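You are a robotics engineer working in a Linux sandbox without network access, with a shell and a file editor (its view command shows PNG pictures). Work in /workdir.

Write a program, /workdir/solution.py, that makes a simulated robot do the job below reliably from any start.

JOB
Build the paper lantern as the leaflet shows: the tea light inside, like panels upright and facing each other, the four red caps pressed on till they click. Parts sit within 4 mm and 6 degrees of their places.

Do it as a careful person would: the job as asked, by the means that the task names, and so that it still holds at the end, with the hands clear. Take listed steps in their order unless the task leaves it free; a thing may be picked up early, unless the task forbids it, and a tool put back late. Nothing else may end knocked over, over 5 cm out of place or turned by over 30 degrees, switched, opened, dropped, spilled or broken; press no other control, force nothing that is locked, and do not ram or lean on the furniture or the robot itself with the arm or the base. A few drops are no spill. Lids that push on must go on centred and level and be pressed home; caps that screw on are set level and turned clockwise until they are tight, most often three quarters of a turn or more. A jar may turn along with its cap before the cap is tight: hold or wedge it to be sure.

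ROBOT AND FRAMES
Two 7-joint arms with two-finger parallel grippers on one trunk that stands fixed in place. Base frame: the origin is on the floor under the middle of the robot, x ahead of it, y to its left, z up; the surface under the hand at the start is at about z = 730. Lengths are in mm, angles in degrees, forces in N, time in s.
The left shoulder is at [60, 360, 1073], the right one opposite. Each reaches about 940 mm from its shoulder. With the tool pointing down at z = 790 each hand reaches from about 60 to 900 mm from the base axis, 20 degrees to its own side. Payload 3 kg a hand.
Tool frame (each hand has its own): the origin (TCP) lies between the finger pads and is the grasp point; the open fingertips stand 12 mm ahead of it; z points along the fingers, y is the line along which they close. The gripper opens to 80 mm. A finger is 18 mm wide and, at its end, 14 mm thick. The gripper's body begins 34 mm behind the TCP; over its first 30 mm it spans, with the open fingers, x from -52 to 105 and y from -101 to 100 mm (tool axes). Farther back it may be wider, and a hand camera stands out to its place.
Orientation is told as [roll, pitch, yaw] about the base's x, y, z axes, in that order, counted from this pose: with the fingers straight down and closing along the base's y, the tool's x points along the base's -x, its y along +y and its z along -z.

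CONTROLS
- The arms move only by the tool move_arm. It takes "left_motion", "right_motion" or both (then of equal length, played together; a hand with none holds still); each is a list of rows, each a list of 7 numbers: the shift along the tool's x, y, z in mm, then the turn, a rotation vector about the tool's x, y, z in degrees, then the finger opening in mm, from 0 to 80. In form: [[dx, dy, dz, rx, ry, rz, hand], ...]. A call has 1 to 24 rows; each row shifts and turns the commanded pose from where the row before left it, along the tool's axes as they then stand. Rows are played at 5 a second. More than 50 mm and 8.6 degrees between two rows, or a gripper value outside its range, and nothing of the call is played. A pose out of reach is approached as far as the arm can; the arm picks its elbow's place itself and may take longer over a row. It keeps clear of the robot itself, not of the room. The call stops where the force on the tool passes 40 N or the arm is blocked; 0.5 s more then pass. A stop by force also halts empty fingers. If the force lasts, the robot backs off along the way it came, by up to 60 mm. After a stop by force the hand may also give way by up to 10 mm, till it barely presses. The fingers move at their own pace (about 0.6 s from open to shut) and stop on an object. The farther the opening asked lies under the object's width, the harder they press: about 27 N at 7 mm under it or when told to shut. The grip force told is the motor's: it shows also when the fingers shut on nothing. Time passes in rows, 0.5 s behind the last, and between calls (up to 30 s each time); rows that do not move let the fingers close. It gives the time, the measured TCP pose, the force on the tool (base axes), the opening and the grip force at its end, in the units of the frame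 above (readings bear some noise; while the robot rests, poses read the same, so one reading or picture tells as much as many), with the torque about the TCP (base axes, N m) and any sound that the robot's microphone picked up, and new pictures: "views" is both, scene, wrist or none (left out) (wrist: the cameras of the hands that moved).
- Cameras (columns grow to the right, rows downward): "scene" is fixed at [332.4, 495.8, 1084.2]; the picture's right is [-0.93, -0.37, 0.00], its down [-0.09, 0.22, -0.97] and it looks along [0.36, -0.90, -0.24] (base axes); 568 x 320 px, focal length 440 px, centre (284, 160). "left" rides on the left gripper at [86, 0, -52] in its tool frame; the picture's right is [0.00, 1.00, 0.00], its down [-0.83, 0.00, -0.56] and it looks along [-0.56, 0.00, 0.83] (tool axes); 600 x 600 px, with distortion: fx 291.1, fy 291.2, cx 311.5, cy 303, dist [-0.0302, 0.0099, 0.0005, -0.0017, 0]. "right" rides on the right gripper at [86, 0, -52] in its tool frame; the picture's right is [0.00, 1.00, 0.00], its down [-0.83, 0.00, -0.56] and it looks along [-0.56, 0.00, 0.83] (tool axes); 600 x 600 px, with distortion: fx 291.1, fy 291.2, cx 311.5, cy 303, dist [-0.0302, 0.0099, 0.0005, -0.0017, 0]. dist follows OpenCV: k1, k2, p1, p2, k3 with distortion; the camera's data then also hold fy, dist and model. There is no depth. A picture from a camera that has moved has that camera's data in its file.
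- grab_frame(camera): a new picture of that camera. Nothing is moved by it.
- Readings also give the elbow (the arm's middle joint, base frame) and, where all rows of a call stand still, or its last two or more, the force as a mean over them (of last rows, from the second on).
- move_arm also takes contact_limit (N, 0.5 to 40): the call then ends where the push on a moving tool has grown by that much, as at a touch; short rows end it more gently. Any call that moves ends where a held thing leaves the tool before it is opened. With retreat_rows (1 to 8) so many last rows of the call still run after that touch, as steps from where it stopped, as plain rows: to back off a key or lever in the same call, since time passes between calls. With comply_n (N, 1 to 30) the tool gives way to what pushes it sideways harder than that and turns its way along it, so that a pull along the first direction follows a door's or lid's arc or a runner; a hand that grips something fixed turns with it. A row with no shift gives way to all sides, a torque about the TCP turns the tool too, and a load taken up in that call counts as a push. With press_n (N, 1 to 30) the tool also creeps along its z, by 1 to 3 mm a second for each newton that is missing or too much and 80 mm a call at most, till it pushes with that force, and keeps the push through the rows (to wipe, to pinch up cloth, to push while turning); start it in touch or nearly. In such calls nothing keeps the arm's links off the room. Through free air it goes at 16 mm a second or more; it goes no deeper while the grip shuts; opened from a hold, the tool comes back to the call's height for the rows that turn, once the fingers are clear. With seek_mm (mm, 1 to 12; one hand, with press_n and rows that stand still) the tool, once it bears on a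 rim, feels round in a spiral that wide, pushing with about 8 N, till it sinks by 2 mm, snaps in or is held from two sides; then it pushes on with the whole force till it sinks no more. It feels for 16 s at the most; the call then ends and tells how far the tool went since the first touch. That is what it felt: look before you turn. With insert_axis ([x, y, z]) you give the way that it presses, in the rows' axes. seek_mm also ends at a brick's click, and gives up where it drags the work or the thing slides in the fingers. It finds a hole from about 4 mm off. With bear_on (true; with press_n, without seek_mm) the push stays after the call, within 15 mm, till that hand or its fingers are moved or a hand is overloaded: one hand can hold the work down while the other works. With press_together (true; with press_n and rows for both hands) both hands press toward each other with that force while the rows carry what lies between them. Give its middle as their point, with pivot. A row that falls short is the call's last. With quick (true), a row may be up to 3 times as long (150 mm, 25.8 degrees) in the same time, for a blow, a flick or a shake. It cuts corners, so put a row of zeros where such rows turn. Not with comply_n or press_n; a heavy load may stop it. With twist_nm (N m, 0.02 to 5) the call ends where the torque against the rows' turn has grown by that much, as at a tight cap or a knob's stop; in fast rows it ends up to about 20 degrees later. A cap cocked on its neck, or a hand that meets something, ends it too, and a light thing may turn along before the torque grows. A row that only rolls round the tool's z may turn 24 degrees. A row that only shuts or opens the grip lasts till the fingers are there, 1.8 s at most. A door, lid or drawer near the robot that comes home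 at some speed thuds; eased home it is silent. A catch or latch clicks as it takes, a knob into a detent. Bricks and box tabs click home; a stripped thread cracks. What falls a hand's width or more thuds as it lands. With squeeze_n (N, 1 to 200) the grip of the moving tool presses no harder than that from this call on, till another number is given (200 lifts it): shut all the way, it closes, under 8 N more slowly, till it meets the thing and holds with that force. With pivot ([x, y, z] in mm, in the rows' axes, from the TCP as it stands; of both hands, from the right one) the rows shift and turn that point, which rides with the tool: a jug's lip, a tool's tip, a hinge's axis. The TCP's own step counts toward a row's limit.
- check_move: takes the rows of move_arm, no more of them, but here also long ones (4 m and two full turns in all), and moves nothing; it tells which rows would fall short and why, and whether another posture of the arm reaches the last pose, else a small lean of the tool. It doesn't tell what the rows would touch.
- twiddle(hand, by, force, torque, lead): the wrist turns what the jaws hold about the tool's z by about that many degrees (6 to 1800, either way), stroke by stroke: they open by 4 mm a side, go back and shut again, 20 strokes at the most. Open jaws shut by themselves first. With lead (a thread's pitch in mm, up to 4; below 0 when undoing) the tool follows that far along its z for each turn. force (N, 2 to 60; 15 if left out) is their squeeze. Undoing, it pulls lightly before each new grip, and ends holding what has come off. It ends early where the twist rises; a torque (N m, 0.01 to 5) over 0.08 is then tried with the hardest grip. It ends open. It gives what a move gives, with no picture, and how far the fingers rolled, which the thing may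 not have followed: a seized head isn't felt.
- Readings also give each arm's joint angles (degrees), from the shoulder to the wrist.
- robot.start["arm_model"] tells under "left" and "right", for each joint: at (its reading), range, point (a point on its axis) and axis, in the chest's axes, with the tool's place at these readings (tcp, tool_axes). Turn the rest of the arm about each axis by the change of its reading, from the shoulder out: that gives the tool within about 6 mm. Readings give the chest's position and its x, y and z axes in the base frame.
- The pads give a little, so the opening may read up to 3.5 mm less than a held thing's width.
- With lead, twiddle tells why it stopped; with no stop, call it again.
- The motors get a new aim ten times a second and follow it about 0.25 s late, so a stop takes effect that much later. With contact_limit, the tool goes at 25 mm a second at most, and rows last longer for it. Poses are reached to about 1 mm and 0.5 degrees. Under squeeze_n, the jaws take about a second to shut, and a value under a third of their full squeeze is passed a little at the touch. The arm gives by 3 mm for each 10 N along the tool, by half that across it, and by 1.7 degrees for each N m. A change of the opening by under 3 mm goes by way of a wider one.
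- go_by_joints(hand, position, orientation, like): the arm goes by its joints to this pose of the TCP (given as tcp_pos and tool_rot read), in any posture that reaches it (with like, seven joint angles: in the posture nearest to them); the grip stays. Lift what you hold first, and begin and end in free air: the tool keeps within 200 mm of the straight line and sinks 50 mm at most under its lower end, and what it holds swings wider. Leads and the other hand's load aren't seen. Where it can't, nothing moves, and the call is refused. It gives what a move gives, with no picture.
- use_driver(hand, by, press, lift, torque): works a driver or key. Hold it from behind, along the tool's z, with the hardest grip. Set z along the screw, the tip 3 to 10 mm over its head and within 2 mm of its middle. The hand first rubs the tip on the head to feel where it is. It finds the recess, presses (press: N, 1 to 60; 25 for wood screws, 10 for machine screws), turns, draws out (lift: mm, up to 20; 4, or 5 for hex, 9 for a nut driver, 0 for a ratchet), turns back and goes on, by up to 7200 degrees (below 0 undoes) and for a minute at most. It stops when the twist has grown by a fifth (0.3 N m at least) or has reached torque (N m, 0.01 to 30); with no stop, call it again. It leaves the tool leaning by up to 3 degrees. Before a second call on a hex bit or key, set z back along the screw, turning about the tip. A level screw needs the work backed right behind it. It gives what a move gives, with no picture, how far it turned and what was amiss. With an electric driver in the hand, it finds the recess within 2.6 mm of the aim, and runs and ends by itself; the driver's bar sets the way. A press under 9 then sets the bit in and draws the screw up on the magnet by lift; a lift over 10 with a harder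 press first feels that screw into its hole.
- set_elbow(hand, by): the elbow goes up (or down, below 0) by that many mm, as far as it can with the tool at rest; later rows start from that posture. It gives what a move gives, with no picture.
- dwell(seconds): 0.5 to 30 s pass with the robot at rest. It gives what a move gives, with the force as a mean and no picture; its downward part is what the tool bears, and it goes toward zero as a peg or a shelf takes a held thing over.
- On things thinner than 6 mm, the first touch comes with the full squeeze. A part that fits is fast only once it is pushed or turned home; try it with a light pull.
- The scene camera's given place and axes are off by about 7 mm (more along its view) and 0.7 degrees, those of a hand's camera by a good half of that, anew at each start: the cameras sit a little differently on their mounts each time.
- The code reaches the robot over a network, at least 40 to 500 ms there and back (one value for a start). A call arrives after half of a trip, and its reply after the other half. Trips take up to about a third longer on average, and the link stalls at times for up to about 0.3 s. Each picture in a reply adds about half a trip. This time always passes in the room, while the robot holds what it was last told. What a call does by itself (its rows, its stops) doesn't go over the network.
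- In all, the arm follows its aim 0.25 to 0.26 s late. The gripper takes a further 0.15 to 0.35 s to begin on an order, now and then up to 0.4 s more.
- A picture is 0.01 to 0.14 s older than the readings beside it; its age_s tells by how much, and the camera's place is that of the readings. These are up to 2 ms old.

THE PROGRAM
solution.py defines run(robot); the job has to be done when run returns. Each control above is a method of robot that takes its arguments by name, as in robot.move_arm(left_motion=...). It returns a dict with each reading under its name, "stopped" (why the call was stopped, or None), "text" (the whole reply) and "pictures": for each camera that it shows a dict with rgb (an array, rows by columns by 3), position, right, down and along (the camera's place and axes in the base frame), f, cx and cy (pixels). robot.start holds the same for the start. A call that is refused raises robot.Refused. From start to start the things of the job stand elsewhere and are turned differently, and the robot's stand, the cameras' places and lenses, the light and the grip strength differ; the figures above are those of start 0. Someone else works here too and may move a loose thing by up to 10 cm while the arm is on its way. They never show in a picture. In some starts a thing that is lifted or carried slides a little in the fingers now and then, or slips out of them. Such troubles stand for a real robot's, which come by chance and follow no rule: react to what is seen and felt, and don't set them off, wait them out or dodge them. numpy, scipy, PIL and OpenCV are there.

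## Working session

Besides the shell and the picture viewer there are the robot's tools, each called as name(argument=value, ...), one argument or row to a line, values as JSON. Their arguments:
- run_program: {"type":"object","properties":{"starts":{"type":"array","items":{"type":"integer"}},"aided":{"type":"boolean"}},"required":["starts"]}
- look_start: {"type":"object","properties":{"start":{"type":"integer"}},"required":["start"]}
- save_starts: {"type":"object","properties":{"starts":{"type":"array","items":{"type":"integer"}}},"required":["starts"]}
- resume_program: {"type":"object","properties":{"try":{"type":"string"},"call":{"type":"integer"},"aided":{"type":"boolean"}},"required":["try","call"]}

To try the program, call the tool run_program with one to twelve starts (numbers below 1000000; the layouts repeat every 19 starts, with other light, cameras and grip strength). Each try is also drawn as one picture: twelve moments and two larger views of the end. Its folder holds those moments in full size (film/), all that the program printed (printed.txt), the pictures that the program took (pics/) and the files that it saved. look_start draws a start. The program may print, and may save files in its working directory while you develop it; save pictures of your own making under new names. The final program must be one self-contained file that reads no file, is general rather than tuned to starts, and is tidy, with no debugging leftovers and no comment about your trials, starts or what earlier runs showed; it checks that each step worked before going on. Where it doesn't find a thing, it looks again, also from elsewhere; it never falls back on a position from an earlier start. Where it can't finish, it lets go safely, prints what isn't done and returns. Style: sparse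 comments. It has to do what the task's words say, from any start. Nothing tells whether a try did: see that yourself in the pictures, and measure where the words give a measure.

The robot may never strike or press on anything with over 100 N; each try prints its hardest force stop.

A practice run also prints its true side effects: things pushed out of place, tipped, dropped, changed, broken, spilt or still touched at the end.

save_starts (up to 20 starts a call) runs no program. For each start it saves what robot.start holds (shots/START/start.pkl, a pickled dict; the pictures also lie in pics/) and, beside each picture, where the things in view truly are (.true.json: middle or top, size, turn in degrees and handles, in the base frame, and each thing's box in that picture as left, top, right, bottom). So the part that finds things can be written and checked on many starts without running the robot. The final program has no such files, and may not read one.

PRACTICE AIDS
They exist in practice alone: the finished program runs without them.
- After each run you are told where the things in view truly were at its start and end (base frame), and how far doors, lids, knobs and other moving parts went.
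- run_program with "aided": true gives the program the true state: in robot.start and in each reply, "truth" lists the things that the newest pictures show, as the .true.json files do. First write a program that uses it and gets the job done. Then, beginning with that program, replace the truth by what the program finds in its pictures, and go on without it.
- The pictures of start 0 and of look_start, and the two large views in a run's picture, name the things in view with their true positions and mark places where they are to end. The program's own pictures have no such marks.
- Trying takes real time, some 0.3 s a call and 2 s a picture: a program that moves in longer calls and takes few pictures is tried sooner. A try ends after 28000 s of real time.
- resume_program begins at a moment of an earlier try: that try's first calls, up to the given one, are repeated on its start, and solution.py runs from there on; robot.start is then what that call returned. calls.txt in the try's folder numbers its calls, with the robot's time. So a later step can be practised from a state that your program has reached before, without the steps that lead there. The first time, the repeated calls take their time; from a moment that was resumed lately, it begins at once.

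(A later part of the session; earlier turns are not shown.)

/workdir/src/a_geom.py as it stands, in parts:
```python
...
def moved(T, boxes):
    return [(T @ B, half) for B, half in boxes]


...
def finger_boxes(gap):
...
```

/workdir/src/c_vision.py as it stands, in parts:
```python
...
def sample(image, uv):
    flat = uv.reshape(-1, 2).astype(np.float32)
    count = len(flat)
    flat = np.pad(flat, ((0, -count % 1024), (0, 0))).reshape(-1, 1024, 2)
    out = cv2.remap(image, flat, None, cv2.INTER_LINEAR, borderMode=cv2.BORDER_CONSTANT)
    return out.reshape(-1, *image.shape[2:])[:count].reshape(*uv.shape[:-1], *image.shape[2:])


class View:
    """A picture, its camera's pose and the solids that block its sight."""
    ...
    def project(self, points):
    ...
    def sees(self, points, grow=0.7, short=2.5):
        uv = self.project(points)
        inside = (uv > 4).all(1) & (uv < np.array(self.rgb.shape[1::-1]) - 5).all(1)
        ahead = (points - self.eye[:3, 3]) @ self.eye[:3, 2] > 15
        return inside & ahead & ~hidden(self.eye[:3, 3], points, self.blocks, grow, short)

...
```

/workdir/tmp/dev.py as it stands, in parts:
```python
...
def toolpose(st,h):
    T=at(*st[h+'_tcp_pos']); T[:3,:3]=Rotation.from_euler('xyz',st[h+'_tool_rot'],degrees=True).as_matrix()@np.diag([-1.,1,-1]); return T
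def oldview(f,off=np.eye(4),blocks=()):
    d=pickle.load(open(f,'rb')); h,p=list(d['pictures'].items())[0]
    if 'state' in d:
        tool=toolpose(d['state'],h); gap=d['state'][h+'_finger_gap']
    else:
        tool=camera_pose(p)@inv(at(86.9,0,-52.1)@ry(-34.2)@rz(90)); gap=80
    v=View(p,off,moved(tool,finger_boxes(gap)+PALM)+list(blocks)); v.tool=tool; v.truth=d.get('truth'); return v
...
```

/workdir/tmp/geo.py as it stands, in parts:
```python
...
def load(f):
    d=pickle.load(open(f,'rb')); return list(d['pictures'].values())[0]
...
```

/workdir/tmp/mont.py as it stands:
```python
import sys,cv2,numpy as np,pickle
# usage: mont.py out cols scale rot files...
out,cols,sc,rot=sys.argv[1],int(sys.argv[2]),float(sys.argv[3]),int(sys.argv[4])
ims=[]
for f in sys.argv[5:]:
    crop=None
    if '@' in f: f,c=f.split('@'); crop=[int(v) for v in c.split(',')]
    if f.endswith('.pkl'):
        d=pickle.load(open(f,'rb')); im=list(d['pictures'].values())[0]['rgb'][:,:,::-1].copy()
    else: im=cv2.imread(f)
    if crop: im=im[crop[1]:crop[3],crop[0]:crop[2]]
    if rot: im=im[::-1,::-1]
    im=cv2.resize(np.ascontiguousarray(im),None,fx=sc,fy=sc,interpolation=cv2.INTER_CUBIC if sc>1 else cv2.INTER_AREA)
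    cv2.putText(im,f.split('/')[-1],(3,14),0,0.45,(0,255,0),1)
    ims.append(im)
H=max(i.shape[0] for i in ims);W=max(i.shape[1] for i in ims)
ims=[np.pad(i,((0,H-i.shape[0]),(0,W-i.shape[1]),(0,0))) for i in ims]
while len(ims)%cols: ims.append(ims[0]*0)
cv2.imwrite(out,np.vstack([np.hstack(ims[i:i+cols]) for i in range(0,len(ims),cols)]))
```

View /workdir/start0/pics/000_scene.png

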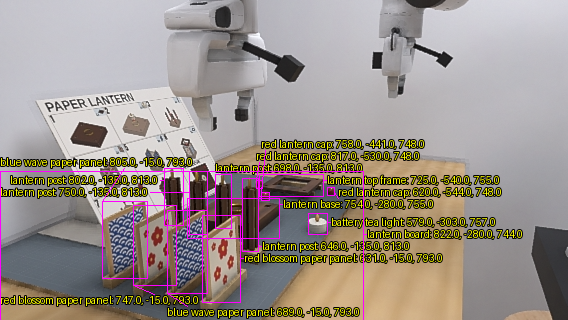

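```bash
cd /workdir && ls runs/004_start1 runs/005_start0 shots/0 shots/0/pics; cat shots/0/pics/*scene*.true.json | head -c 3000
```

```text
runs/004_start1:
calls.txt
cap0_0.pkl
cap0_1.pkl
cap0_2.pkl
cap0_3.pkl
cap0_4.pkl
cap0_5.pkl
cap0_6.pkl
cap1_0.pkl
cap1_1.pkl
cap1_2.pkl
cap1_3.pkl
cap1_4.pkl
cap1_5.pkl
cap1_6.pkl
cap2_0.pkl
cap2_1.pkl
cap2_2.pkl
cap2_3.pkl
cap2_4.pkl
cap2_5.pkl
cap2_6.pkl
cap3_0.pkl
cap3_1.pkl
cap3_2.pkl
cap3_3.pkl
cap3_4.pkl
cap3_5.pkl
cap3_6.pkl
end0.pkl
end1.pkl
film
film.png
fr0.pkl
fr1.pkl
fr2.pkl
fr3.pkl
fr4.pkl
fr5.pkl
pan0_0.pkl
pan0_1.pkl
pan0_2.pkl
pan0_3.pkl
pan0_4.pkl
pan0_5.pkl
pan1_0.pkl
pan1_1.pkl
pan1_2.pkl
pan1_3.pkl
pan1_4.pkl
pan1_5.pkl
pan2_0.pkl
pan2_1.pkl
pan2_2.pkl
pan2_3.pkl
pan2_4.pkl
pan2_5.pkl
pan3_0.pkl
pan3_1.pkl
pan3_2.pkl
pan3_3.pkl
pan3_4.pkl
pan3_5.pkl
pics
post0_0.pkl
post0_1.pkl
post0_2.pkl
post0_3.pkl
post0_4.pkl
post0_5.pkl
post1_0.pkl
post1_1.pkl
post1_2.pkl
post1_3.pkl
post1_4.pkl
post1_5.pkl
post2_0.pkl
post2_1.pkl
post2_2.pkl
post2_3.pkl
post2_4.pkl
post2_5.pkl
post3_0.pkl
post3_1.pkl
post3_2.pkl
post3_3.pkl
post3_4.pkl
post3_5.pkl
printed.txt
relay0.pkl
relay1.pkl
relay2.pkl
solution.py
tea0.pkl
tea1.pkl
tea2.pkl
tea3.pkl
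tea4.pkl
tea5.pkl

runs/005_start0:
c0.pkl
c1.pkl
c2.pkl
c3.pkl
calls.txt
f0.pkl
film
film.png
l0.pkl
l1.pkl
pics
printed.txt
r0.pkl
r1.pkl
s0.pkl
solution.py

shots/0:
pics
start.pkl

shots/0/pics:
000_left.json
000_left.png
000_left.true.json
000_right.json
000_right.png
000_right.true.json
000_scene.json
000_scene.png
000_scene.true.json
{"time_s": 0.0, "things": [{"name": "battery tea light", "centre": [579.0, -303.0, 757.0], "size": [38.0, 38.0, 36.0], "yaw": 91.0, "tilt": 0, "foot_top_z": [739.0, 775.0], "box": [308, 213, 327, 234]}, {"name": "lantern post", "centre": [646.0, -135.0, 813.0], "size": [20.0, 20.0, 147.0], "yaw": -90.0, "tilt": 0, "foot_top_z": [739.0, 886.0], "box": [242, 178, 258, 251]}, {"name": "lantern post", "centre": [698.0, -135.0, 813.0], "size": [20.0, 20.0, 147.0], "yaw": -90.0, "tilt": 0, "foot_top_z": [739.0, 886.0], "box": [215, 174, 231, 228]}, {"name": "lantern post", "centre": [750.0, -135.0, 813.0], "size": [20.0, 20.0, 147.0], "yaw": -90.0, "tilt": 0, "foot_top_z": [739.0, 886.0], "box": [189, 171, 207, 234]}, {"name": "lantern post", "centre": [802.0, -135.0, 813.0], "size": [20.0, 20.0, 147.0], "yaw": -90.0, "tilt": 0, "foot_top_z": [739.0, 886.0], "box": [164, 168, 183, 225]}, {"name": "red blossom paper panel", "centre": [631.0, -15.0, 793.0], "size": [94.0, 4.0, 109.0], "yaw": -90.0, "tilt": 2, "foot_top_z": [739.0, 848.0], "box": [202, 215, 240, 302]}, {"name": "red blossom paper panel", "centre": [747.0, -15.0, 793.0], "size": [94.0, 4.0, 109.0], "yaw": -90.0, "tilt": 2, "foot_top_z": [739.0, 848.0], "box": [133, 205, 176, 285]}, {"name": "blue wave paper panel", "centre": [689.0, -15.0, 793.0], "size": [94.0, 4.0, 109.0], "yaw": -90.0, "tilt": 2, "foot_top_z": [739.0, 848.0], "box": [167, 210, 207, 293]}, {"name": "blue wave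 paper panel", "centre": [805.0, -15.0, 793.0], "size": [94.0, 4.0, 109.0], "yaw": -90.0, "tilt": 2, "foot_top_z": [739.0, 848.0], "box": [102, 201, 147, 278]}, {"name": "lantern top frame", "centre": [725.0, -540.0, 755.0], "size": [132.0, 132.0, 8.0], "yaw": -90.0, "tilt": 0, "foot_top_z": [751.0, 759.0], "box": [259, 174, 323, 196]}, {"name": "red lantern cap", "centre": [717.0, -178.0, 748.0], "size": [18.0, 18.0, 18.0], "yaw": -175.0, "tilt": 0, "foot_top_z": [739.0, 757.0]}, {"name": "red lantern cap", "centre": [817.0, -530.0, 748.0], "size": [18.0, 18.0, 18.0], "yaw": 94.0, "tilt": 0, "foot_top_z": [739.0, 757.0], "box": [256, 180, 262, 188]}, {"name": "red lantern cap", "centre": [758.0, -441.0, 748.0], "size": [18.0, 18.0, 18.0], "yaw": 86.0, "tilt": 0, "foot_top_z": [739.0, 757.0], "box": [261, 192, 269, 200]}, {"name": "red lantern cap", "centre": [620.0, -544.0, 748.0], "size": [18.0, 18.0, 18.0], "yaw": -69.0, "tilt": 0, "foot_top_z": [739.0, 757.0], "box": [327, 187, 334, 195]}, {"name": "lantern base", "centre": [754.0, -280.0, 755.0], "size": [144.0, 144.0, 33.0], "yaw": -90.0, "tilt": 0, "foot_top_z": [739.0, 772.0], "box": [187, 198, 279, 238]}, {"name": "lantern board", "centre": [822.0, -280.0, 744.0], "size": [710.0, 535.0, 29.0], "yaw": -90.0, "tilt": 0, "foot_top_z": [730.0, 759.0], "box": [0, 171, 363, 320]}]}
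```

```bash
cd /workdir && python3 tmp/mont.py tmp/a.png 3 1 1 runs/005_start3/{s0,c0,c3,r0,r1,l0}.pkl && python3 tmp/mont.py tmp/b.png 3 1 1 runs/004_start1/{post0_3,pan0_3,pan1_4,fr2,fr4,cap2_3}.pkl; cat runs/004_start1/solution.py | tail -75
```

```text
        if g is not None: s.g[h]=g
        if p is None: p=s.cmd[h][0]
        if R is None: R=s.cmd[h][1]
        rows=s.rows(h,p,R,s.g[h],step)+[[0,0,0,0,0,0,s.g[h]]]*hold
        while rows:
            s.last=s.r.move_arm(**{h+'_motion':rows[:24]},**kw); rows=rows[24:]; s.n+=1
            if s.last['stopped']: break
        L=s.last
        s.cmd[h]=s.pose(h) if L['stopped'] or 'press_n' in kw else (np.array(p,float),R)
        er=Rot.from_matrix(s.pose(h)[1]@R.T).as_rotvec(degrees=True)
        extra={k:v for k,v in L.items() if k not in('text','truth','pictures','stopped','t') and not k.startswith(('left','right','chest'))}
        print(s.n,tag,h[0],L['t'],np.round(p,1),'err',np.round(s.pose(h)[0]-p,1),er.round(1),'F',L[h+'_wrist_force'],'gap',L[h+'_finger_gap'],L['stopped'] or '',extra or '')
        return L
    def snap(s,h,name):
        d=s.r.grab_frame(camera=h); s.n+=1
        d['state']={k:v for k,v in s.last.items() if k not in('pictures',)}
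        pickle.dump(d,open(name+'.pkl','wb'))
        return d
def run(robot):
    b=B(robot); h='right'
    O=np.array([705.15,-179.04,765.4]); V=lambda *a:np.array(a,float)
    b.go('left',[450,300,1050],ori(0))
    b.go(h,[518,-353,830],ori(0)); b.snap(h,'tea0')
    b.go(h,[518,-353,753],g=60); b.go(h,g=0,hold=4); b.snap(h,'tea1')
    b.go(h,[518,-353,830]); b.snap(h,'tea2')
    b.go(h,O+V(0,0,50)); b.go(h,O+V(0,0,25)); b.snap(h,'tea3')
    b.go(h,O+V(0,0,10),step=2,contact_limit=6,tag='tea in'); b.snap(h,'tea4')
    b.go(h,g=55,hold=3); b.go(h,O+V(0,0,190));b.snap(h,'tea5')
    for k,(sx,sy) in enumerate([(1,-1),(1,1),(-1,-1),(-1,1)]):
        P=O+V(-108+52*k,145,0); R=ori(0)
        b.go(h,P+V(0,0,170),R,g=40); b.snap(h,'post%d_0'%k)
        b.go(h,P+V(0,0,92)); b.go(h,g=0,hold=4); b.snap(h,'post%d_1'%k)
        b.go(h,P+V(0,0,122),step=6); b.go(h,P+V(0,0,255)); b.snap(h,'post%d_2'%k)
        H=O+V(52*sx,52*sy,0)
        b.go(h,H+V(0,0,255)); b.go(h,H+V(0,0,124)); b.snap(h,'post%d_3'%k)
        b.go(h,H+V(0,0,95),step=2,contact_limit=8,tag='post in'); b.snap(h,'post%d_4'%k)
        b.go(h,g=40,hold=3); b.go(h,H+V(0,0,170)); b.snap(h,'post%d_5'%k)
    for k,(slot,d,yaw) in enumerate([(0,(1,0),90),(2,(-1,0),90),(1,(0,-1),0),(3,(0,1),0)]):
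        P=O+V(-125+58*slot,265,0)
        if slot==3:
            b.go(h,[500,-300,1050],ori(0))
            b.go('left',P+V(0,0,160),ori(-90),g=30); b.snap('left','relay0')
            b.go('left',P+V(0,0,73)); b.go('left',g=0,hold=4); b.snap('left','relay1')
            b.go('left',P+V(0,0,100),step=6); P=P-V(116,0,0); b.go('left',P+V(0,0,100));b.snap('left','relay2')
            b.go('left',P+V(0,0,70),step=2,contact_limit=6,tag='relay in')
            b.go('left',g=30,hold=3); b.go('left',P+V(0,0,160)); b.go('left',[450,300,1050],ori(0))
        b.go(h,P+V(0,0,170),ori(90),g=30); b.snap(h,'pan%d_0'%k)
        b.go(h,P+V(0,0,73)); b.go(h,g=0,hold=4); b.snap(h,'pan%d_1'%k)
        b.go(h,P+V(0,0,103),step=6); b.go(h,P+V(0,0,245)); b.snap(h,'pan%d_2'%k)
        H=O+V(52*d[0],52*d[1],0)
        b.go(h,H+V(0,0,245),ori(yaw)); b.go(h,H+V(0,0,215)); b.snap(h,'pan%d_3'%k)
        b.go(h,H+V(0,0,190),step=2,contact_limit=6,tag='pan start')
        b.go(h,H+V(0,0,96),step=5,contact_limit=6,tag='pan in'); b.snap(h,'pan%d_4'%k)
        b.go(h,g=25,hold=3); b.go(h,H+V(0,0,190)); b.snap(h,'pan%d_5'%k)
    F=V(675.4,-438.6,759.4)
    b.go(h,F+V(0,53,190),ori(0),g=45); b.go(h,F+V(0,53,80)); b.snap(h,'fr0')
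    b.go(h,F+V(0,53,4.5),step=15); b.go(h,g=0,hold=4); b.snap(h,'fr1')
    b.go(h,F+V(0,53,170)); b.snap(h,'fr2')
    b.go(h,O+V(0,53,165)); b.go(h,O+V(0,53,145)); b.snap(h,'fr3')
    b.go(h,O+V(0,53,119),step=2,contact_limit=8,tag='frame on'); b.snap(h,'fr4')
    b.go(h,g=45,hold=3); b.go(h,O+V(0,53,200)); b.snap(h,'fr5')
    for k,(c,(sx,sy)) in enumerate(zip([(594,-348,739.4),(577,-222,739.4),(443,-155,730.4),(597,-167,739.4)],[(1,-1),(1,1),(-1,-1),(-1,1)])):
        C=V(*c); R=ori(0,-15 if k in(1,3) else 0)
        print(R[:,2])
        if R[0,2]<0: R=ori(0,15)
        b.go(h,C+V(-20,0,220),R,g=40); b.go(h,C+V(-10,0,60)); b.snap(h,'cap%d_0'%k)
        b.go(h,C+V(0,0,15),step=15); b.go(h,g=0,hold=4); b.snap(h,'cap%d_1'%k)
        b.go(h,C+V(-20,0,200)); b.snap(h,'cap%d_2'%k)
        H=O+V(52*sx,52*sy,118)
        b.go(h,H+V(0,0,60)); b.go(h,H+V(0,0,29)); b.snap(h,'cap%d_3'%k)
        b.go(h,H+V(0,0,12),step=1.5,contact_limit=8,tag='cap on'); b.snap(h,'cap%d_4'%k)
        b.go(h,H+V(0,0,7),step=1.5,contact_limit=25,tag='cap press'); print(b.last['text'][-300:]);b.snap(h,'cap%d_5'%k)
        b.go(h,g=40,hold=3); b.go(h,H+V(0,0,80)); b.snap(h,'cap%d_6'%k)
    b.go(h,O+V(-60,0,230),ori(0),g=80); b.snap(h,'end0')
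    b.go(h,O+V(-160,0,150),ori(0),g=80); b.snap(h,'end1')
```

View /workdir/tmp/a.png

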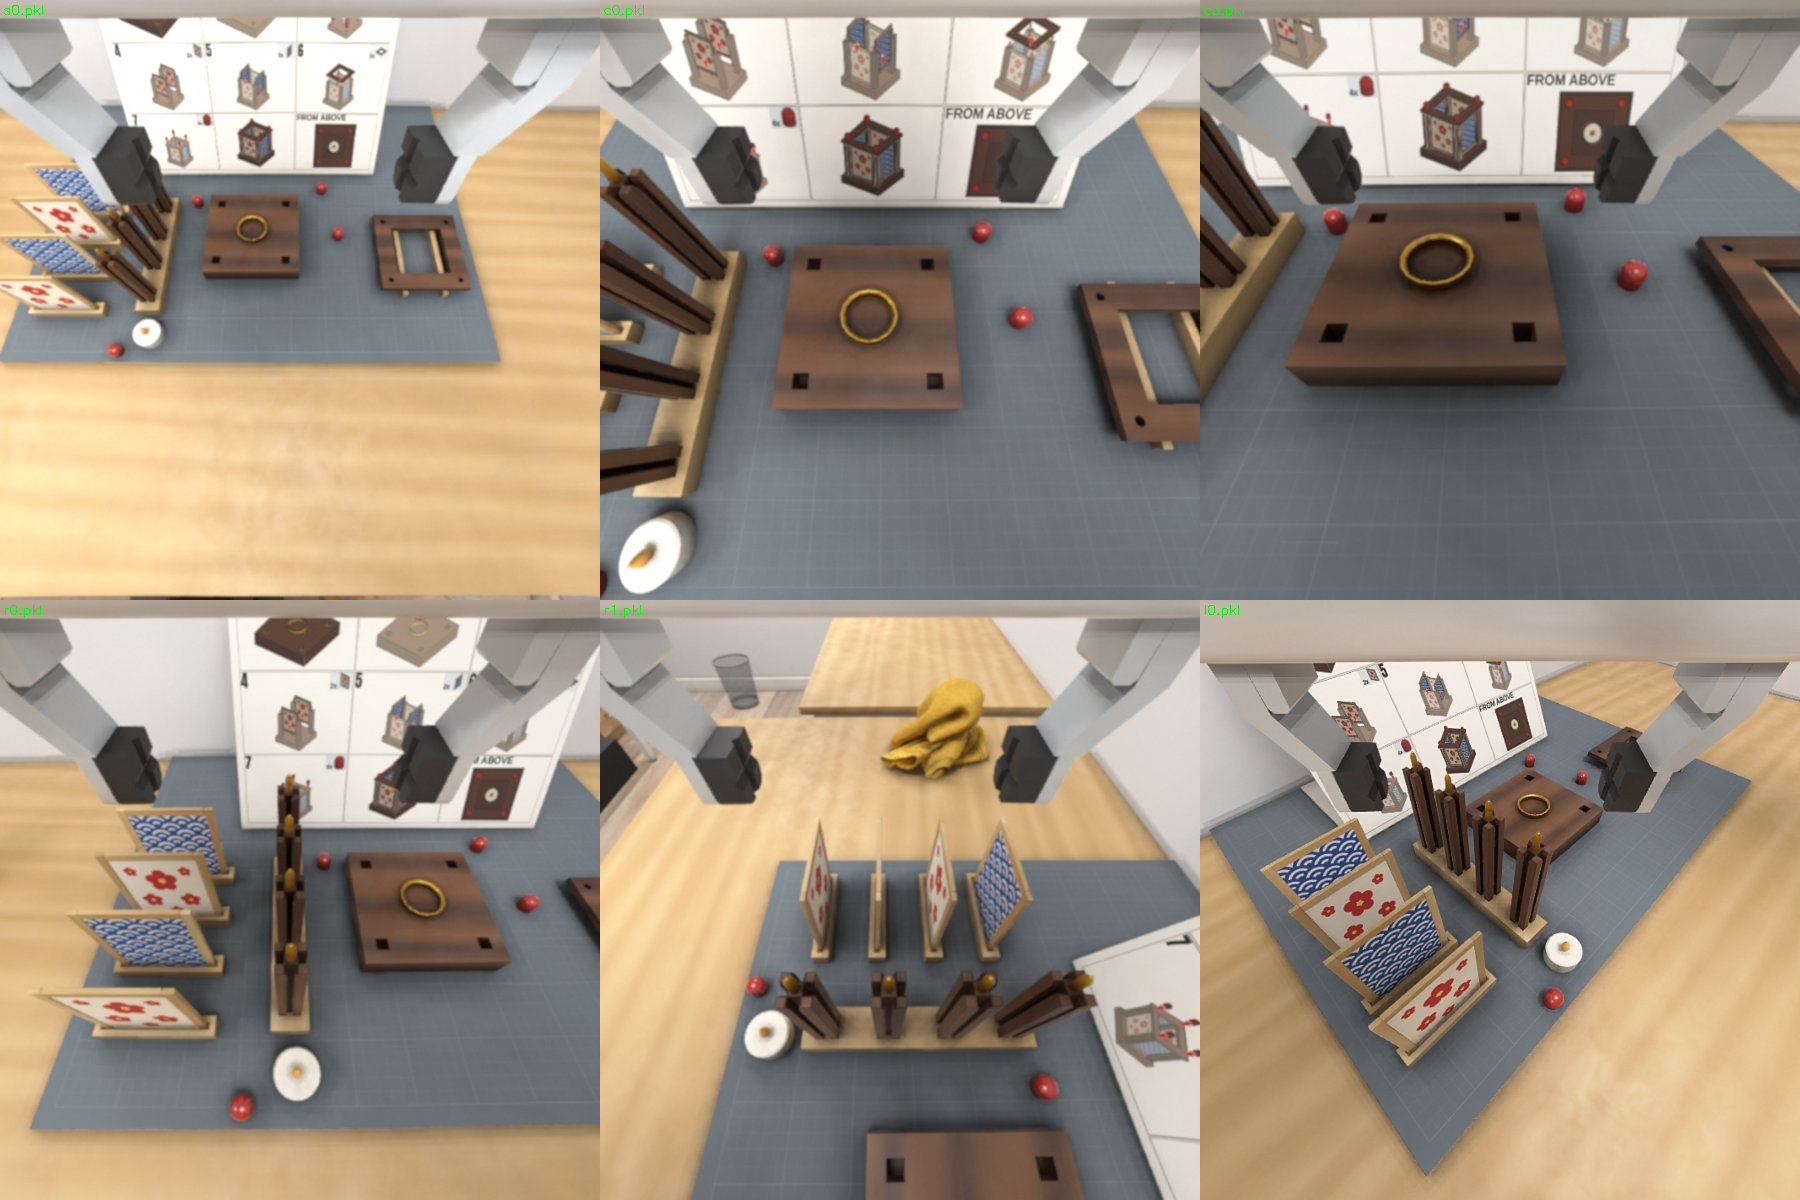

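View /workdir/tmp/b.png

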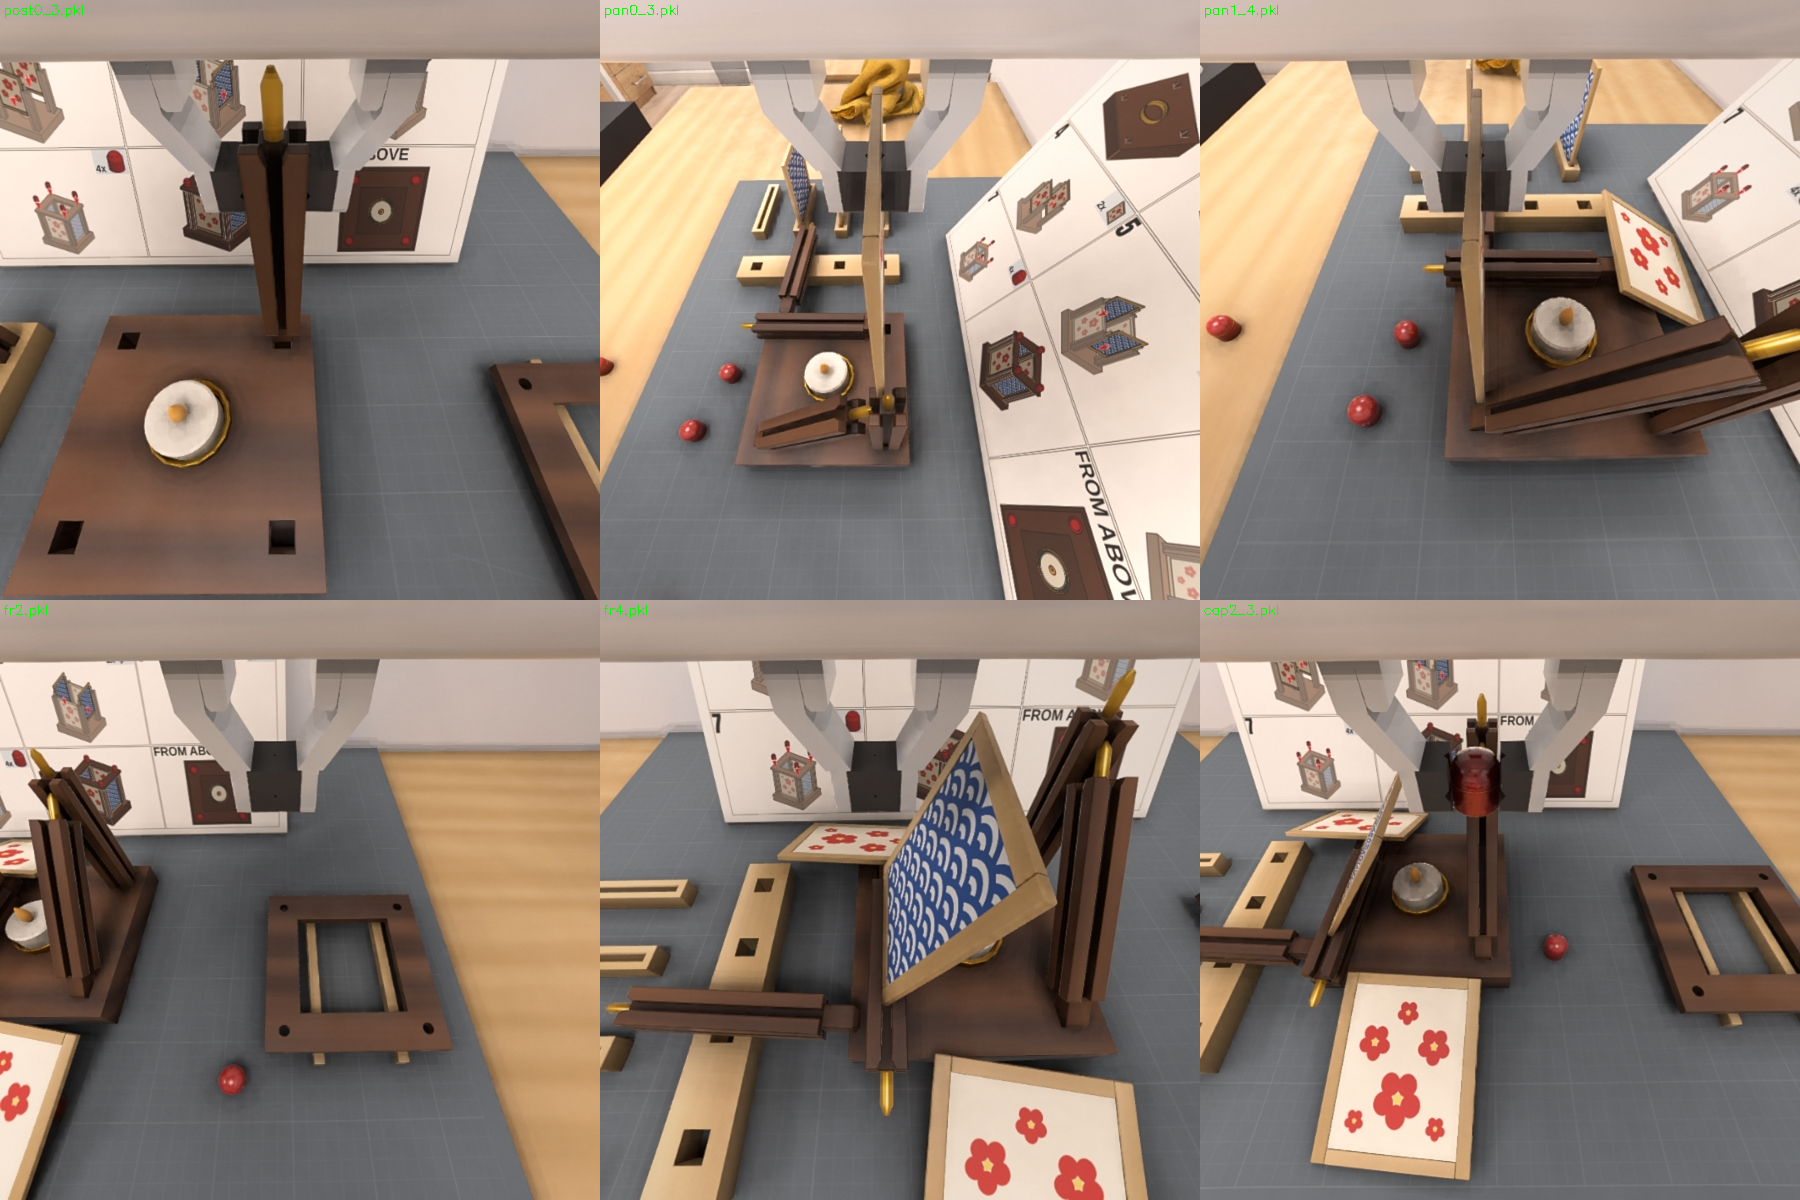

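```bash
cd /workdir && df -h . | tail -1; du -sh runs/*; ls runs/005_start3/pics; head -c 700 runs/005_start3/pics/*001* 2>/dev/null | strings | head -5; head -20 runs/005_start3/calls.txt | cut -c1-220; python3 - <<'E'
import pickle
d=pickle.load(open('shots/3/start.pkl','rb'))
for k,v in d.items():
    if k not in('pictures','arm_model','text'): print(k,v)
print({k:v for k,v in d['pictures']['right'].items() if k!='rgb'})
print(d['arm_model']['right'])
E
python3 tmp/mont.py tmp/a.png 7 0.45 1 $(for i in $(seq 0 18); do echo shots/$i/pics/000_right.png; done) $(for i in $(seq 0 8); do echo shots/$i/pics/000_left.png; done)
```

```text
/dev/vda        252G  1.8G   80G   3% /
31M	runs/002_start1
24M	runs/003_start1
141M	runs/004_start1
19M	runs/005_start0
20M	runs/005_start10
20M	runs/005_start2
26M	runs/005_start3
20M	runs/005_start5
20M	runs/005_start7
000_left.json
000_left.png
000_right.json
000_right.png
000_scene.json
000_scene.png
003_right.json
003_right.png
006_right.json
006_right.png
008_right.json
008_right.png
011_right.json
011_right.png
015_right.json
015_right.png
018_right.json
018_right.png
021_right.json
021_right.png
023_right.json
023_right.png
027_left.json
027_left.png
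030_left.json
030_left.png
095_left.json
095_left.png
097_left.json
097_left.png
099_left.json
099_left.png
102_left.json
102_left.png
1 2.1 s move_arm
2 3.8 s move_arm
3 4.2 s grab_frame
4 6.8 s move_arm
5 7.1 s grab_frame
6 11.0 s move_arm
7 11.7 s grab_frame
8 17.5 s move_arm
9 17.9 s grab_frame
10 21.4 s move_arm
11 23.0 s move_arm
12 23.4 s grab_frame
13 25.5 s move_arm
14 27.5 s move_arm
15 27.9 s grab_frame
16 31.6 s move_arm
17 31.9 s grab_frame
18 35.8 s move_arm
19 36.2 s grab_frame
20 39.2 s move_arm
stopped None
t 0.0
left_tcp_pos [528.8, 121.5, 992.6]
left_tool_rot [0.0, 0.0, 0.0]
left_wrist_force [0.1, 0.0, 0.4]
left_wrist_torque [-0.02, -0.01, 0.02]
left_finger_gap 79.9
left_gripper_force 0.0
left_joint angles [22.2, 1.8, 4.8, 128.7, -0.2, 49.5, 27.1]
left_elbow [143.3, 323.4, 1387.3]
right_tcp_pos [553.5, -298.5, 1008.9]
right_tool_rot [0.0, 0.0, 0.0]
right_wrist_force [-0.4, 0.0, 0.2]
right_wrist_torque [0.0, 0.0, -0.04]
right_finger_gap 80.1
right_gripper_force 0.1
right_joint angles [4.2, -4.1, 2.9, 133.3, 0.3, 50.9, 6.9]
right_elbow [116.7, -352.3, 1394.9]
chest position [0.1, 0.3, 1072.8]
chest axes [[1.0, 0.0, 0.0], [0.0, 1.0, 0.0], [0.0, 0.0, 1.0]]
{'position': array([ 466.8, -299. , 1061.1]), 'right': array([-2.e-04,  1.e+00, -7.e-04]), 'down': array([8.272e-01, 5.000e-04, 5.619e-01]), 'along': array([ 5.619e-01, -6.000e-04, -8.272e-01]), 'f': 291.1, 'cx': 311.5, 'cy': 303.0, 'fy': 291.2, 'dist': array([-0.0302,  0.0099,  0.0005, -0.0017,  0.    ]), 'model': 'radial', 'age_s': 0.026}
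{'at': [4.19, -4.14, 2.89, 133.25, 0.27, 50.88, 6.9], 'range': [[-164.0, 164.0], [-99.0, 99.0], [-164.0, 164.0], [6.0, 174.0], [-164.0, 164.0], [-33.0, 179.0], [-209.0, 119.0]], 'point': [[60.0, -360.0, 0.0], [60.0, -360.0, 0.0], [37.2, -361.7, 315.2], [118.9, -351.5, 321.1], [466.3, -309.0, 142.9], [466.3, -309.0, 142.9], [553.6, -298.5, 35.9]], 'axis': [[0.0, 0.0, 1.0], [-0.0731, 0.9973, 0.0], [-0.0721, -0.0053, 0.9974], [-0.1232, 0.9924, -0.0036], [0.7702, 0.0933, -0.6309], [-0.1203, 0.9927, 0.0], [0.0, 0.0, -1.0]], 'slides': [False, False, False, False, False, False, False], 'tcp': [553.6, -298.5, -64.1], 'tool_axes': [[-1.0, -0.0001, 0.0], [-0.0001, 1.0, 0.0], [0.0, 0.0, -1.0]]}bash: strings: command not found
```

View /workdir/tmp/a.png

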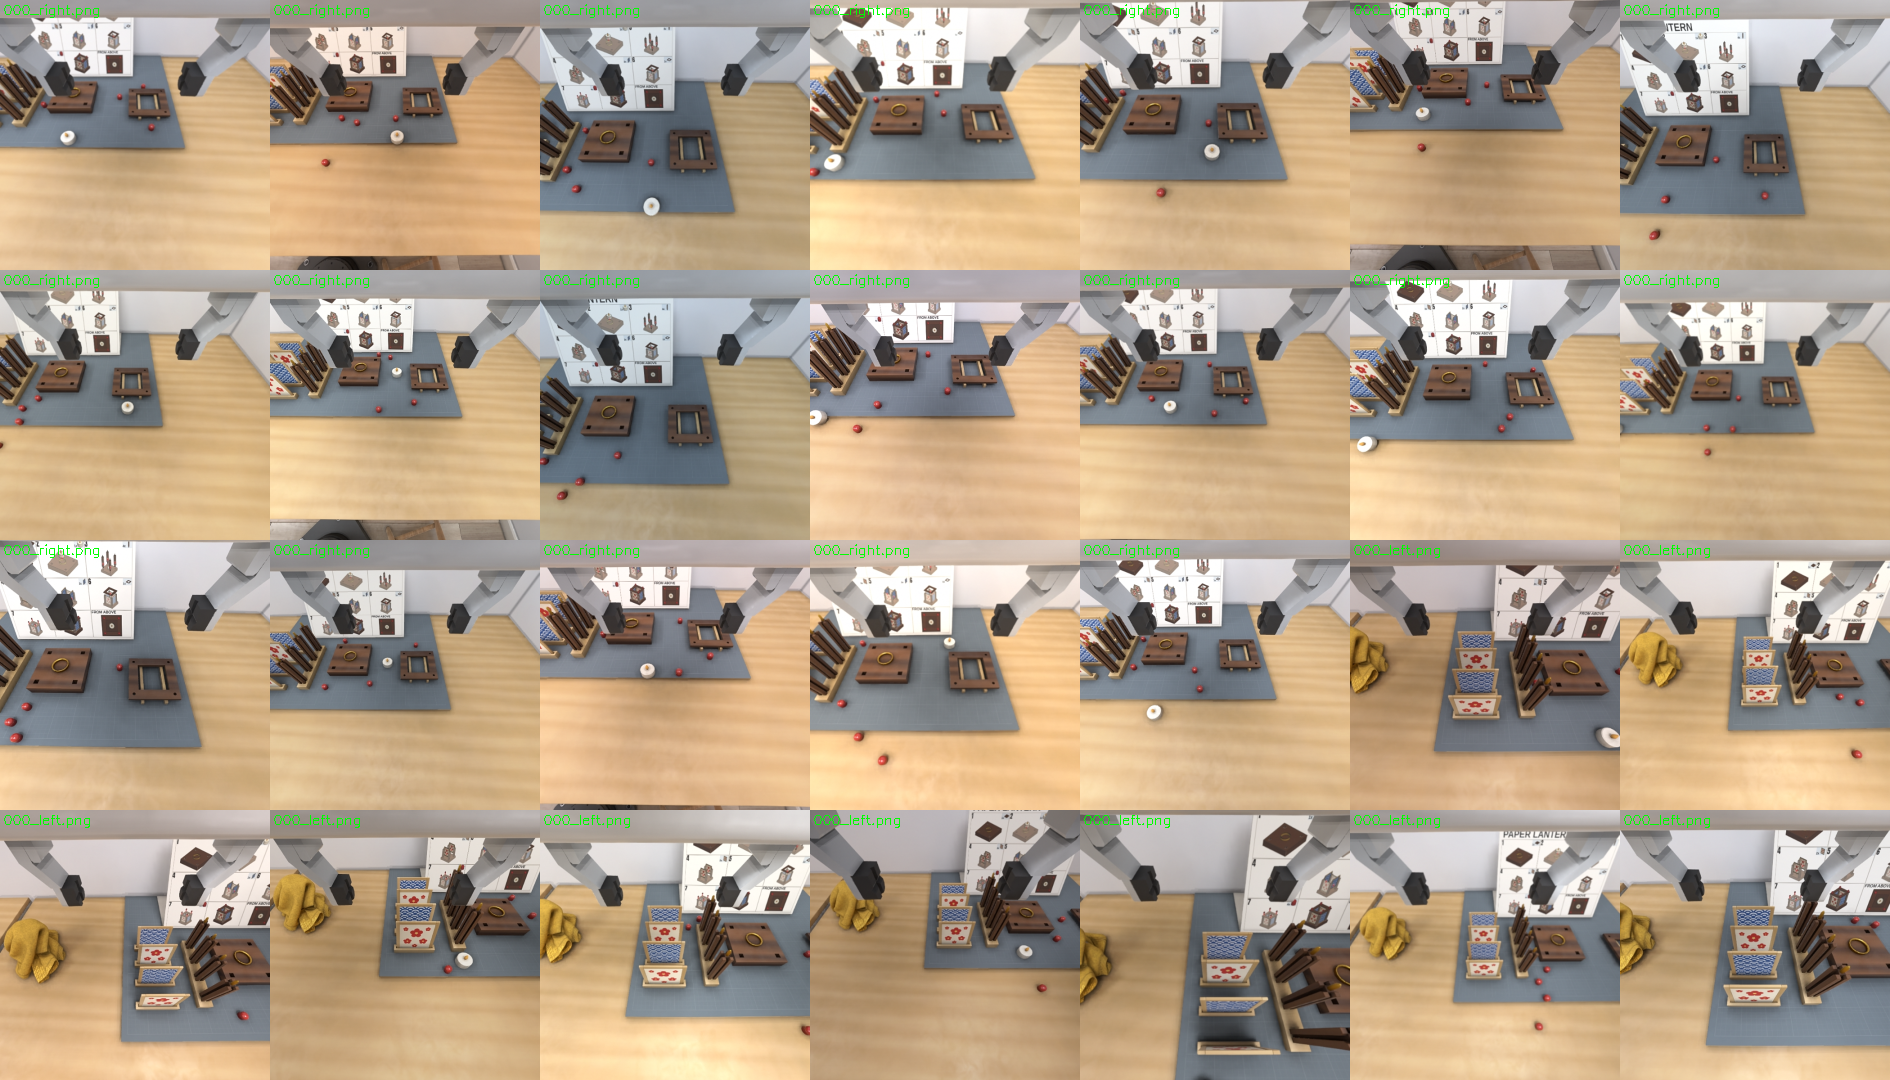

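```bash
cd /workdir && cat > tmp/col.py <<'E'
exec(open('/workdir/tmp/dev.py').read())
def sview(s,h):
    d=pickle.load(open(f'shots/{s}/start.pkl','rb')); tool=toolpose(d,h)
    v=View(d['pictures'][h],np.eye(4),moved(tool,finger_boxes(80)+PALM)); v.tool=tool
    tr=[]
    for c in('left','right','scene'): tr+=json.load(open(f'shots/{s}/pics/000_{c}.true.json'))['things']
    return v,tr
def med(v,P):
    P=np.array(P,float); ok=v.sees(P)
    return np.median(sample(v.rgb,v.project(P[ok])),0) if ok.sum() else np.full(3,np.nan)
rng=np.random.default_rng(0)
def lc(c): return np.array([np.log(c[0]/c[1]),np.log(c[2]/c[1]),np.log(c[1])])
if __name__=='__main__':
  for s in range(19):
    v,tr=sview(s,'right'); O=np.array([t for t in tr if t['name']=='lantern base'][0]['centre'],float); O[2]=765.4
    board=med(v,O+np.c_[rng.uniform(-190,-100,200),rng.uniform(-340,60,200),np.full(200,-26)])
    table=med(v,O+np.c_[rng.uniform(-300,-230,200),rng.uniform(-340,60,200),np.full(200,-35)])
    base=med(v,O+np.c_[rng.uniform(-60,60,200),rng.uniform(-60,60,200),np.full(200,0)])
    leaf=med(v,O+np.c_[np.full(200,138+30),rng.uniform(-200,200,200),np.full(200,-21+52)])
    out=[board.round(),lc(board),lc(table)-lc(board),lc(base)-lc(board),lc(leaf)-lc(board)]
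    print(s,*out)
  for s in (0,2,3,5,7,10):
    for n in('s0','c0','c1','c3','r0','r1','l0'):
        v=oldview(f'runs/005_start{s}/{n}.pkl'); O=np.array([t for t in sview(s,'right')[1] if t['name']=='lantern base'][0]['centre'],float); O[2]=765.4
        print(n,med(v,O+np.c_[rng.uniform(-190,-100,200),rng.uniform(-140,100,200),np.full(200,-26)]).round(),end=' ')
    print()
E
python3 tmp/col.py
```

```text
0 [109. 118. 130.] [-0.08  0.09  4.77] [ 0.25 -0.38  0.36] [ 0.39 -0.29 -0.29] [ 0.12 -0.09  0.45]
1 [109. 110. 112.] [-0.01  0.02  4.7 ] [ 0.25 -0.38  0.36] [ 0.39 -0.29 -0.29] [ 0.11 -0.09  0.48]
2 [ 97. 110. 124.] [-0.13  0.12  4.7 ] [ 0.25 -0.34  0.47] [ 0.41 -0.31 -0.35] [ 0.11 -0.1   0.64]
3 [119. 127. 134.] [-0.07  0.05  4.85] [ 0.25 -0.35  0.44] [ 0.37 -0.29 -0.31] [ 0.11 -0.09  0.47]
4 [105. 114. 123.] [-0.08  0.08  4.74] [ 0.26 -0.36  0.43] [ 0.39 -0.28 -0.36] [ 0.11 -0.1   0.68]
5 [103. 109. 118.] [-0.06  0.08  4.69] [ 0.27 -0.39  0.29] [ 0.38 -0.3  -0.31] [ 0.09 -0.1   0.69]
6 [104. 114. 126.] [-0.1   0.09  4.74] [ 0.25 -0.34  0.39] [ 0.37 -0.28 -0.36] [ 0.1  -0.09  0.66]Traceback (most recent call last):
  File "/workdir/tmp/col.py", line 15, in <module>
    v,tr=sview(s,'right'); O=np.array([t for t in tr if t['name']=='lantern base'][0]['centre'],float); O[2]=765.4
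                                      ~~~~~~~~~~~~~~~~~~~~~~~~~~~~~~~~~~~~~~~~~~~~^^^
IndexError: list index out of range
```

```bash
cd /workdir && sed -i "s/np.array(\[t for t in tr if t\['name'\]=='lantern base'\]\[0\]\['centre'\],float); O\[2\]=765.4/origin(tr)/; s/np.array(\[t for t in sview(s,'right')\[1\] if t\['name'\]=='lantern base'\]\[0\]\['centre'\],float); O\[2\]=765.4/origin(sview(s,'right')[1])/" tmp/col.py && sed -i "s/^rng=/def origin(tr):\n    c=[t for t in tr if 'frame' in t['name']][0]['centre']; return np.array([c[0]+29.7,c[1]+260,765.4])\nrng=/" tmp/col.py && python3 tmp/col.py
```

```text
0 [109. 118. 130.] [-0.08  0.09  4.77] [ 0.26 -0.38  0.36] [ 0.38 -0.28 -0.29] [ 0.12 -0.09  0.45]
1 [109. 110. 113.] [-0.01  0.02  4.7 ] [ 0.25 -0.38  0.36] [ 0.39 -0.29 -0.29] [ 0.11 -0.09  0.48]
2 [ 97. 111. 124.] [-0.13  0.11  4.71] [ 0.25 -0.33  0.47] [ 0.4  -0.31 -0.34] [ 0.11 -0.1   0.64]
3 [118. 127. 133.] [-0.07  0.05  4.84] [ 0.25 -0.35  0.44] [ 0.37 -0.28 -0.31] [ 0.11 -0.09  0.48]
4 [105. 114. 123.] [-0.08  0.08  4.73] [ 0.26 -0.36  0.43] [ 0.39 -0.27 -0.36] [ 0.11 -0.1   0.69]
5 [103. 109. 118.] [-0.06  0.08  4.69] [ 0.27 -0.39  0.29] [ 0.38 -0.3  -0.32] [ 0.09 -0.1   0.69]
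6 [103. 114. 126.] [-0.1   0.1   4.74] [ 0.24 -0.35  0.39] [ 0.37 -0.29 -0.36] [ 0.1  -0.1   0.66]
7 [113. 122. 128.] [-0.08  0.05  4.81] [ 0.26 -0.36  0.36] [ 0.39 -0.28 -0.38] [ 0.09 -0.08  0.67]
8 [112. 124. 133.] [-0.09  0.07  4.82] [ 0.26 -0.37  0.34] [ 0.37 -0.27 -0.35] [ 0.1  -0.09  0.68]
9 [ 89. 104. 118.] [-0.15  0.13  4.64] [ 0.26 -0.35  0.41] [ 0.36 -0.29 -0.36] [ 0.1  -0.1   0.69]
10 [120. 127. 142.] [-0.06  0.11  4.85] [ 0.26 -0.37  0.32] [ 0.38 -0.26 -0.38] [ 0.06 -0.11  0.69]
11 [104. 112. 121.] [-0.07  0.07  4.72] [ 0.25 -0.36  0.42] [ 0.38 -0.29 -0.29] [ 0.2  -0.09 -0.16]
12 [109. 119. 129.] [-0.09  0.08  4.78] [ 0.26 -0.36  0.46] [ 0.39 -0.26 -0.38] [ 0.1  -0.09  0.69]
13 [105. 113. 119.] [-0.08  0.05  4.73] [ 0.26 -0.38  0.38] [ 0.39 -0.3  -0.26] [ 0.11 -0.09  0.65]
14 [107. 116. 126.] [-0.09  0.08  4.76] [ 0.25 -0.33  0.48] [ 0.38 -0.32 -0.28] [ 0.1  -0.09  0.7 ]
15 [ 99. 109. 117.] [-0.09  0.08  4.69] [ 0.26 -0.35  0.46] [ 0.41 -0.3  -0.35] [ 0.1  -0.1   0.56]
16 [117. 121. 130.] [-0.03  0.07  4.8 ] [ 0.26 -0.37  0.33] [ 0.35 -0.26 -0.4 ] [ 0.08 -0.09  0.67]
17 [125. 130. 134.] [-0.04  0.03  4.87] [ 0.25 -0.35  0.43] [ 0.36 -0.27 -0.35] [ 0.18 -0.17  0.27]
18 [110. 119. 129.] [-0.08  0.08  4.78] [ 0.26 -0.38  0.36] [ 0.38 -0.3  -0.28] [ 0.09 -0.09  0.75]
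s0 [104. 114. 125.] c0 [ 96. 105. 115.] c1 [110. 119. 131.] c3 [ 84.  92. 101.] r0 [104. 113. 125.] r1 [ 96. 104. 114.] l0 [100. 104. 111.] 
s0 [ 88.  99. 111.] c0 [ 90. 101. 114.] c1 [ 81.  92. 103.] c3 [ 80.  90. 101.] r0 [ 93. 106. 118.] r1 [ 85.  97. 108.] l0 [117. 124. 132.] 
s0 [116. 125. 131.] c0 [111. 119. 125.] c1 [112. 120. 127.] c3 [ 94. 101. 106.] r0 [104. 112. 118.] r1 [104. 112. 117.] l0 [119. 128. 134.] 
s0 [101. 107. 116.] c0 [100. 106. 115.] c1 [100. 106. 114.] c3 [ 89.  94. 101.] r0 [ 97. 103. 111.] r1 [100. 106. 114.] l0 [102. 108. 116.] 
s0 [103. 112. 118.] c0 [111. 120. 126.] c1 [107. 116. 122.] c3 [102. 110. 116.] r0 [ 99. 107. 112.] r1 [108. 116. 121.] l0 [110. 119. 128.] 
s0 [114. 121. 135.] c0 [116. 123. 136.] c1 [113. 120. 133.] c3 [106. 113. 125.] r0 [111. 117. 130.] r1 [116. 122. 136.] l0 [125. 132. 141.] 
```

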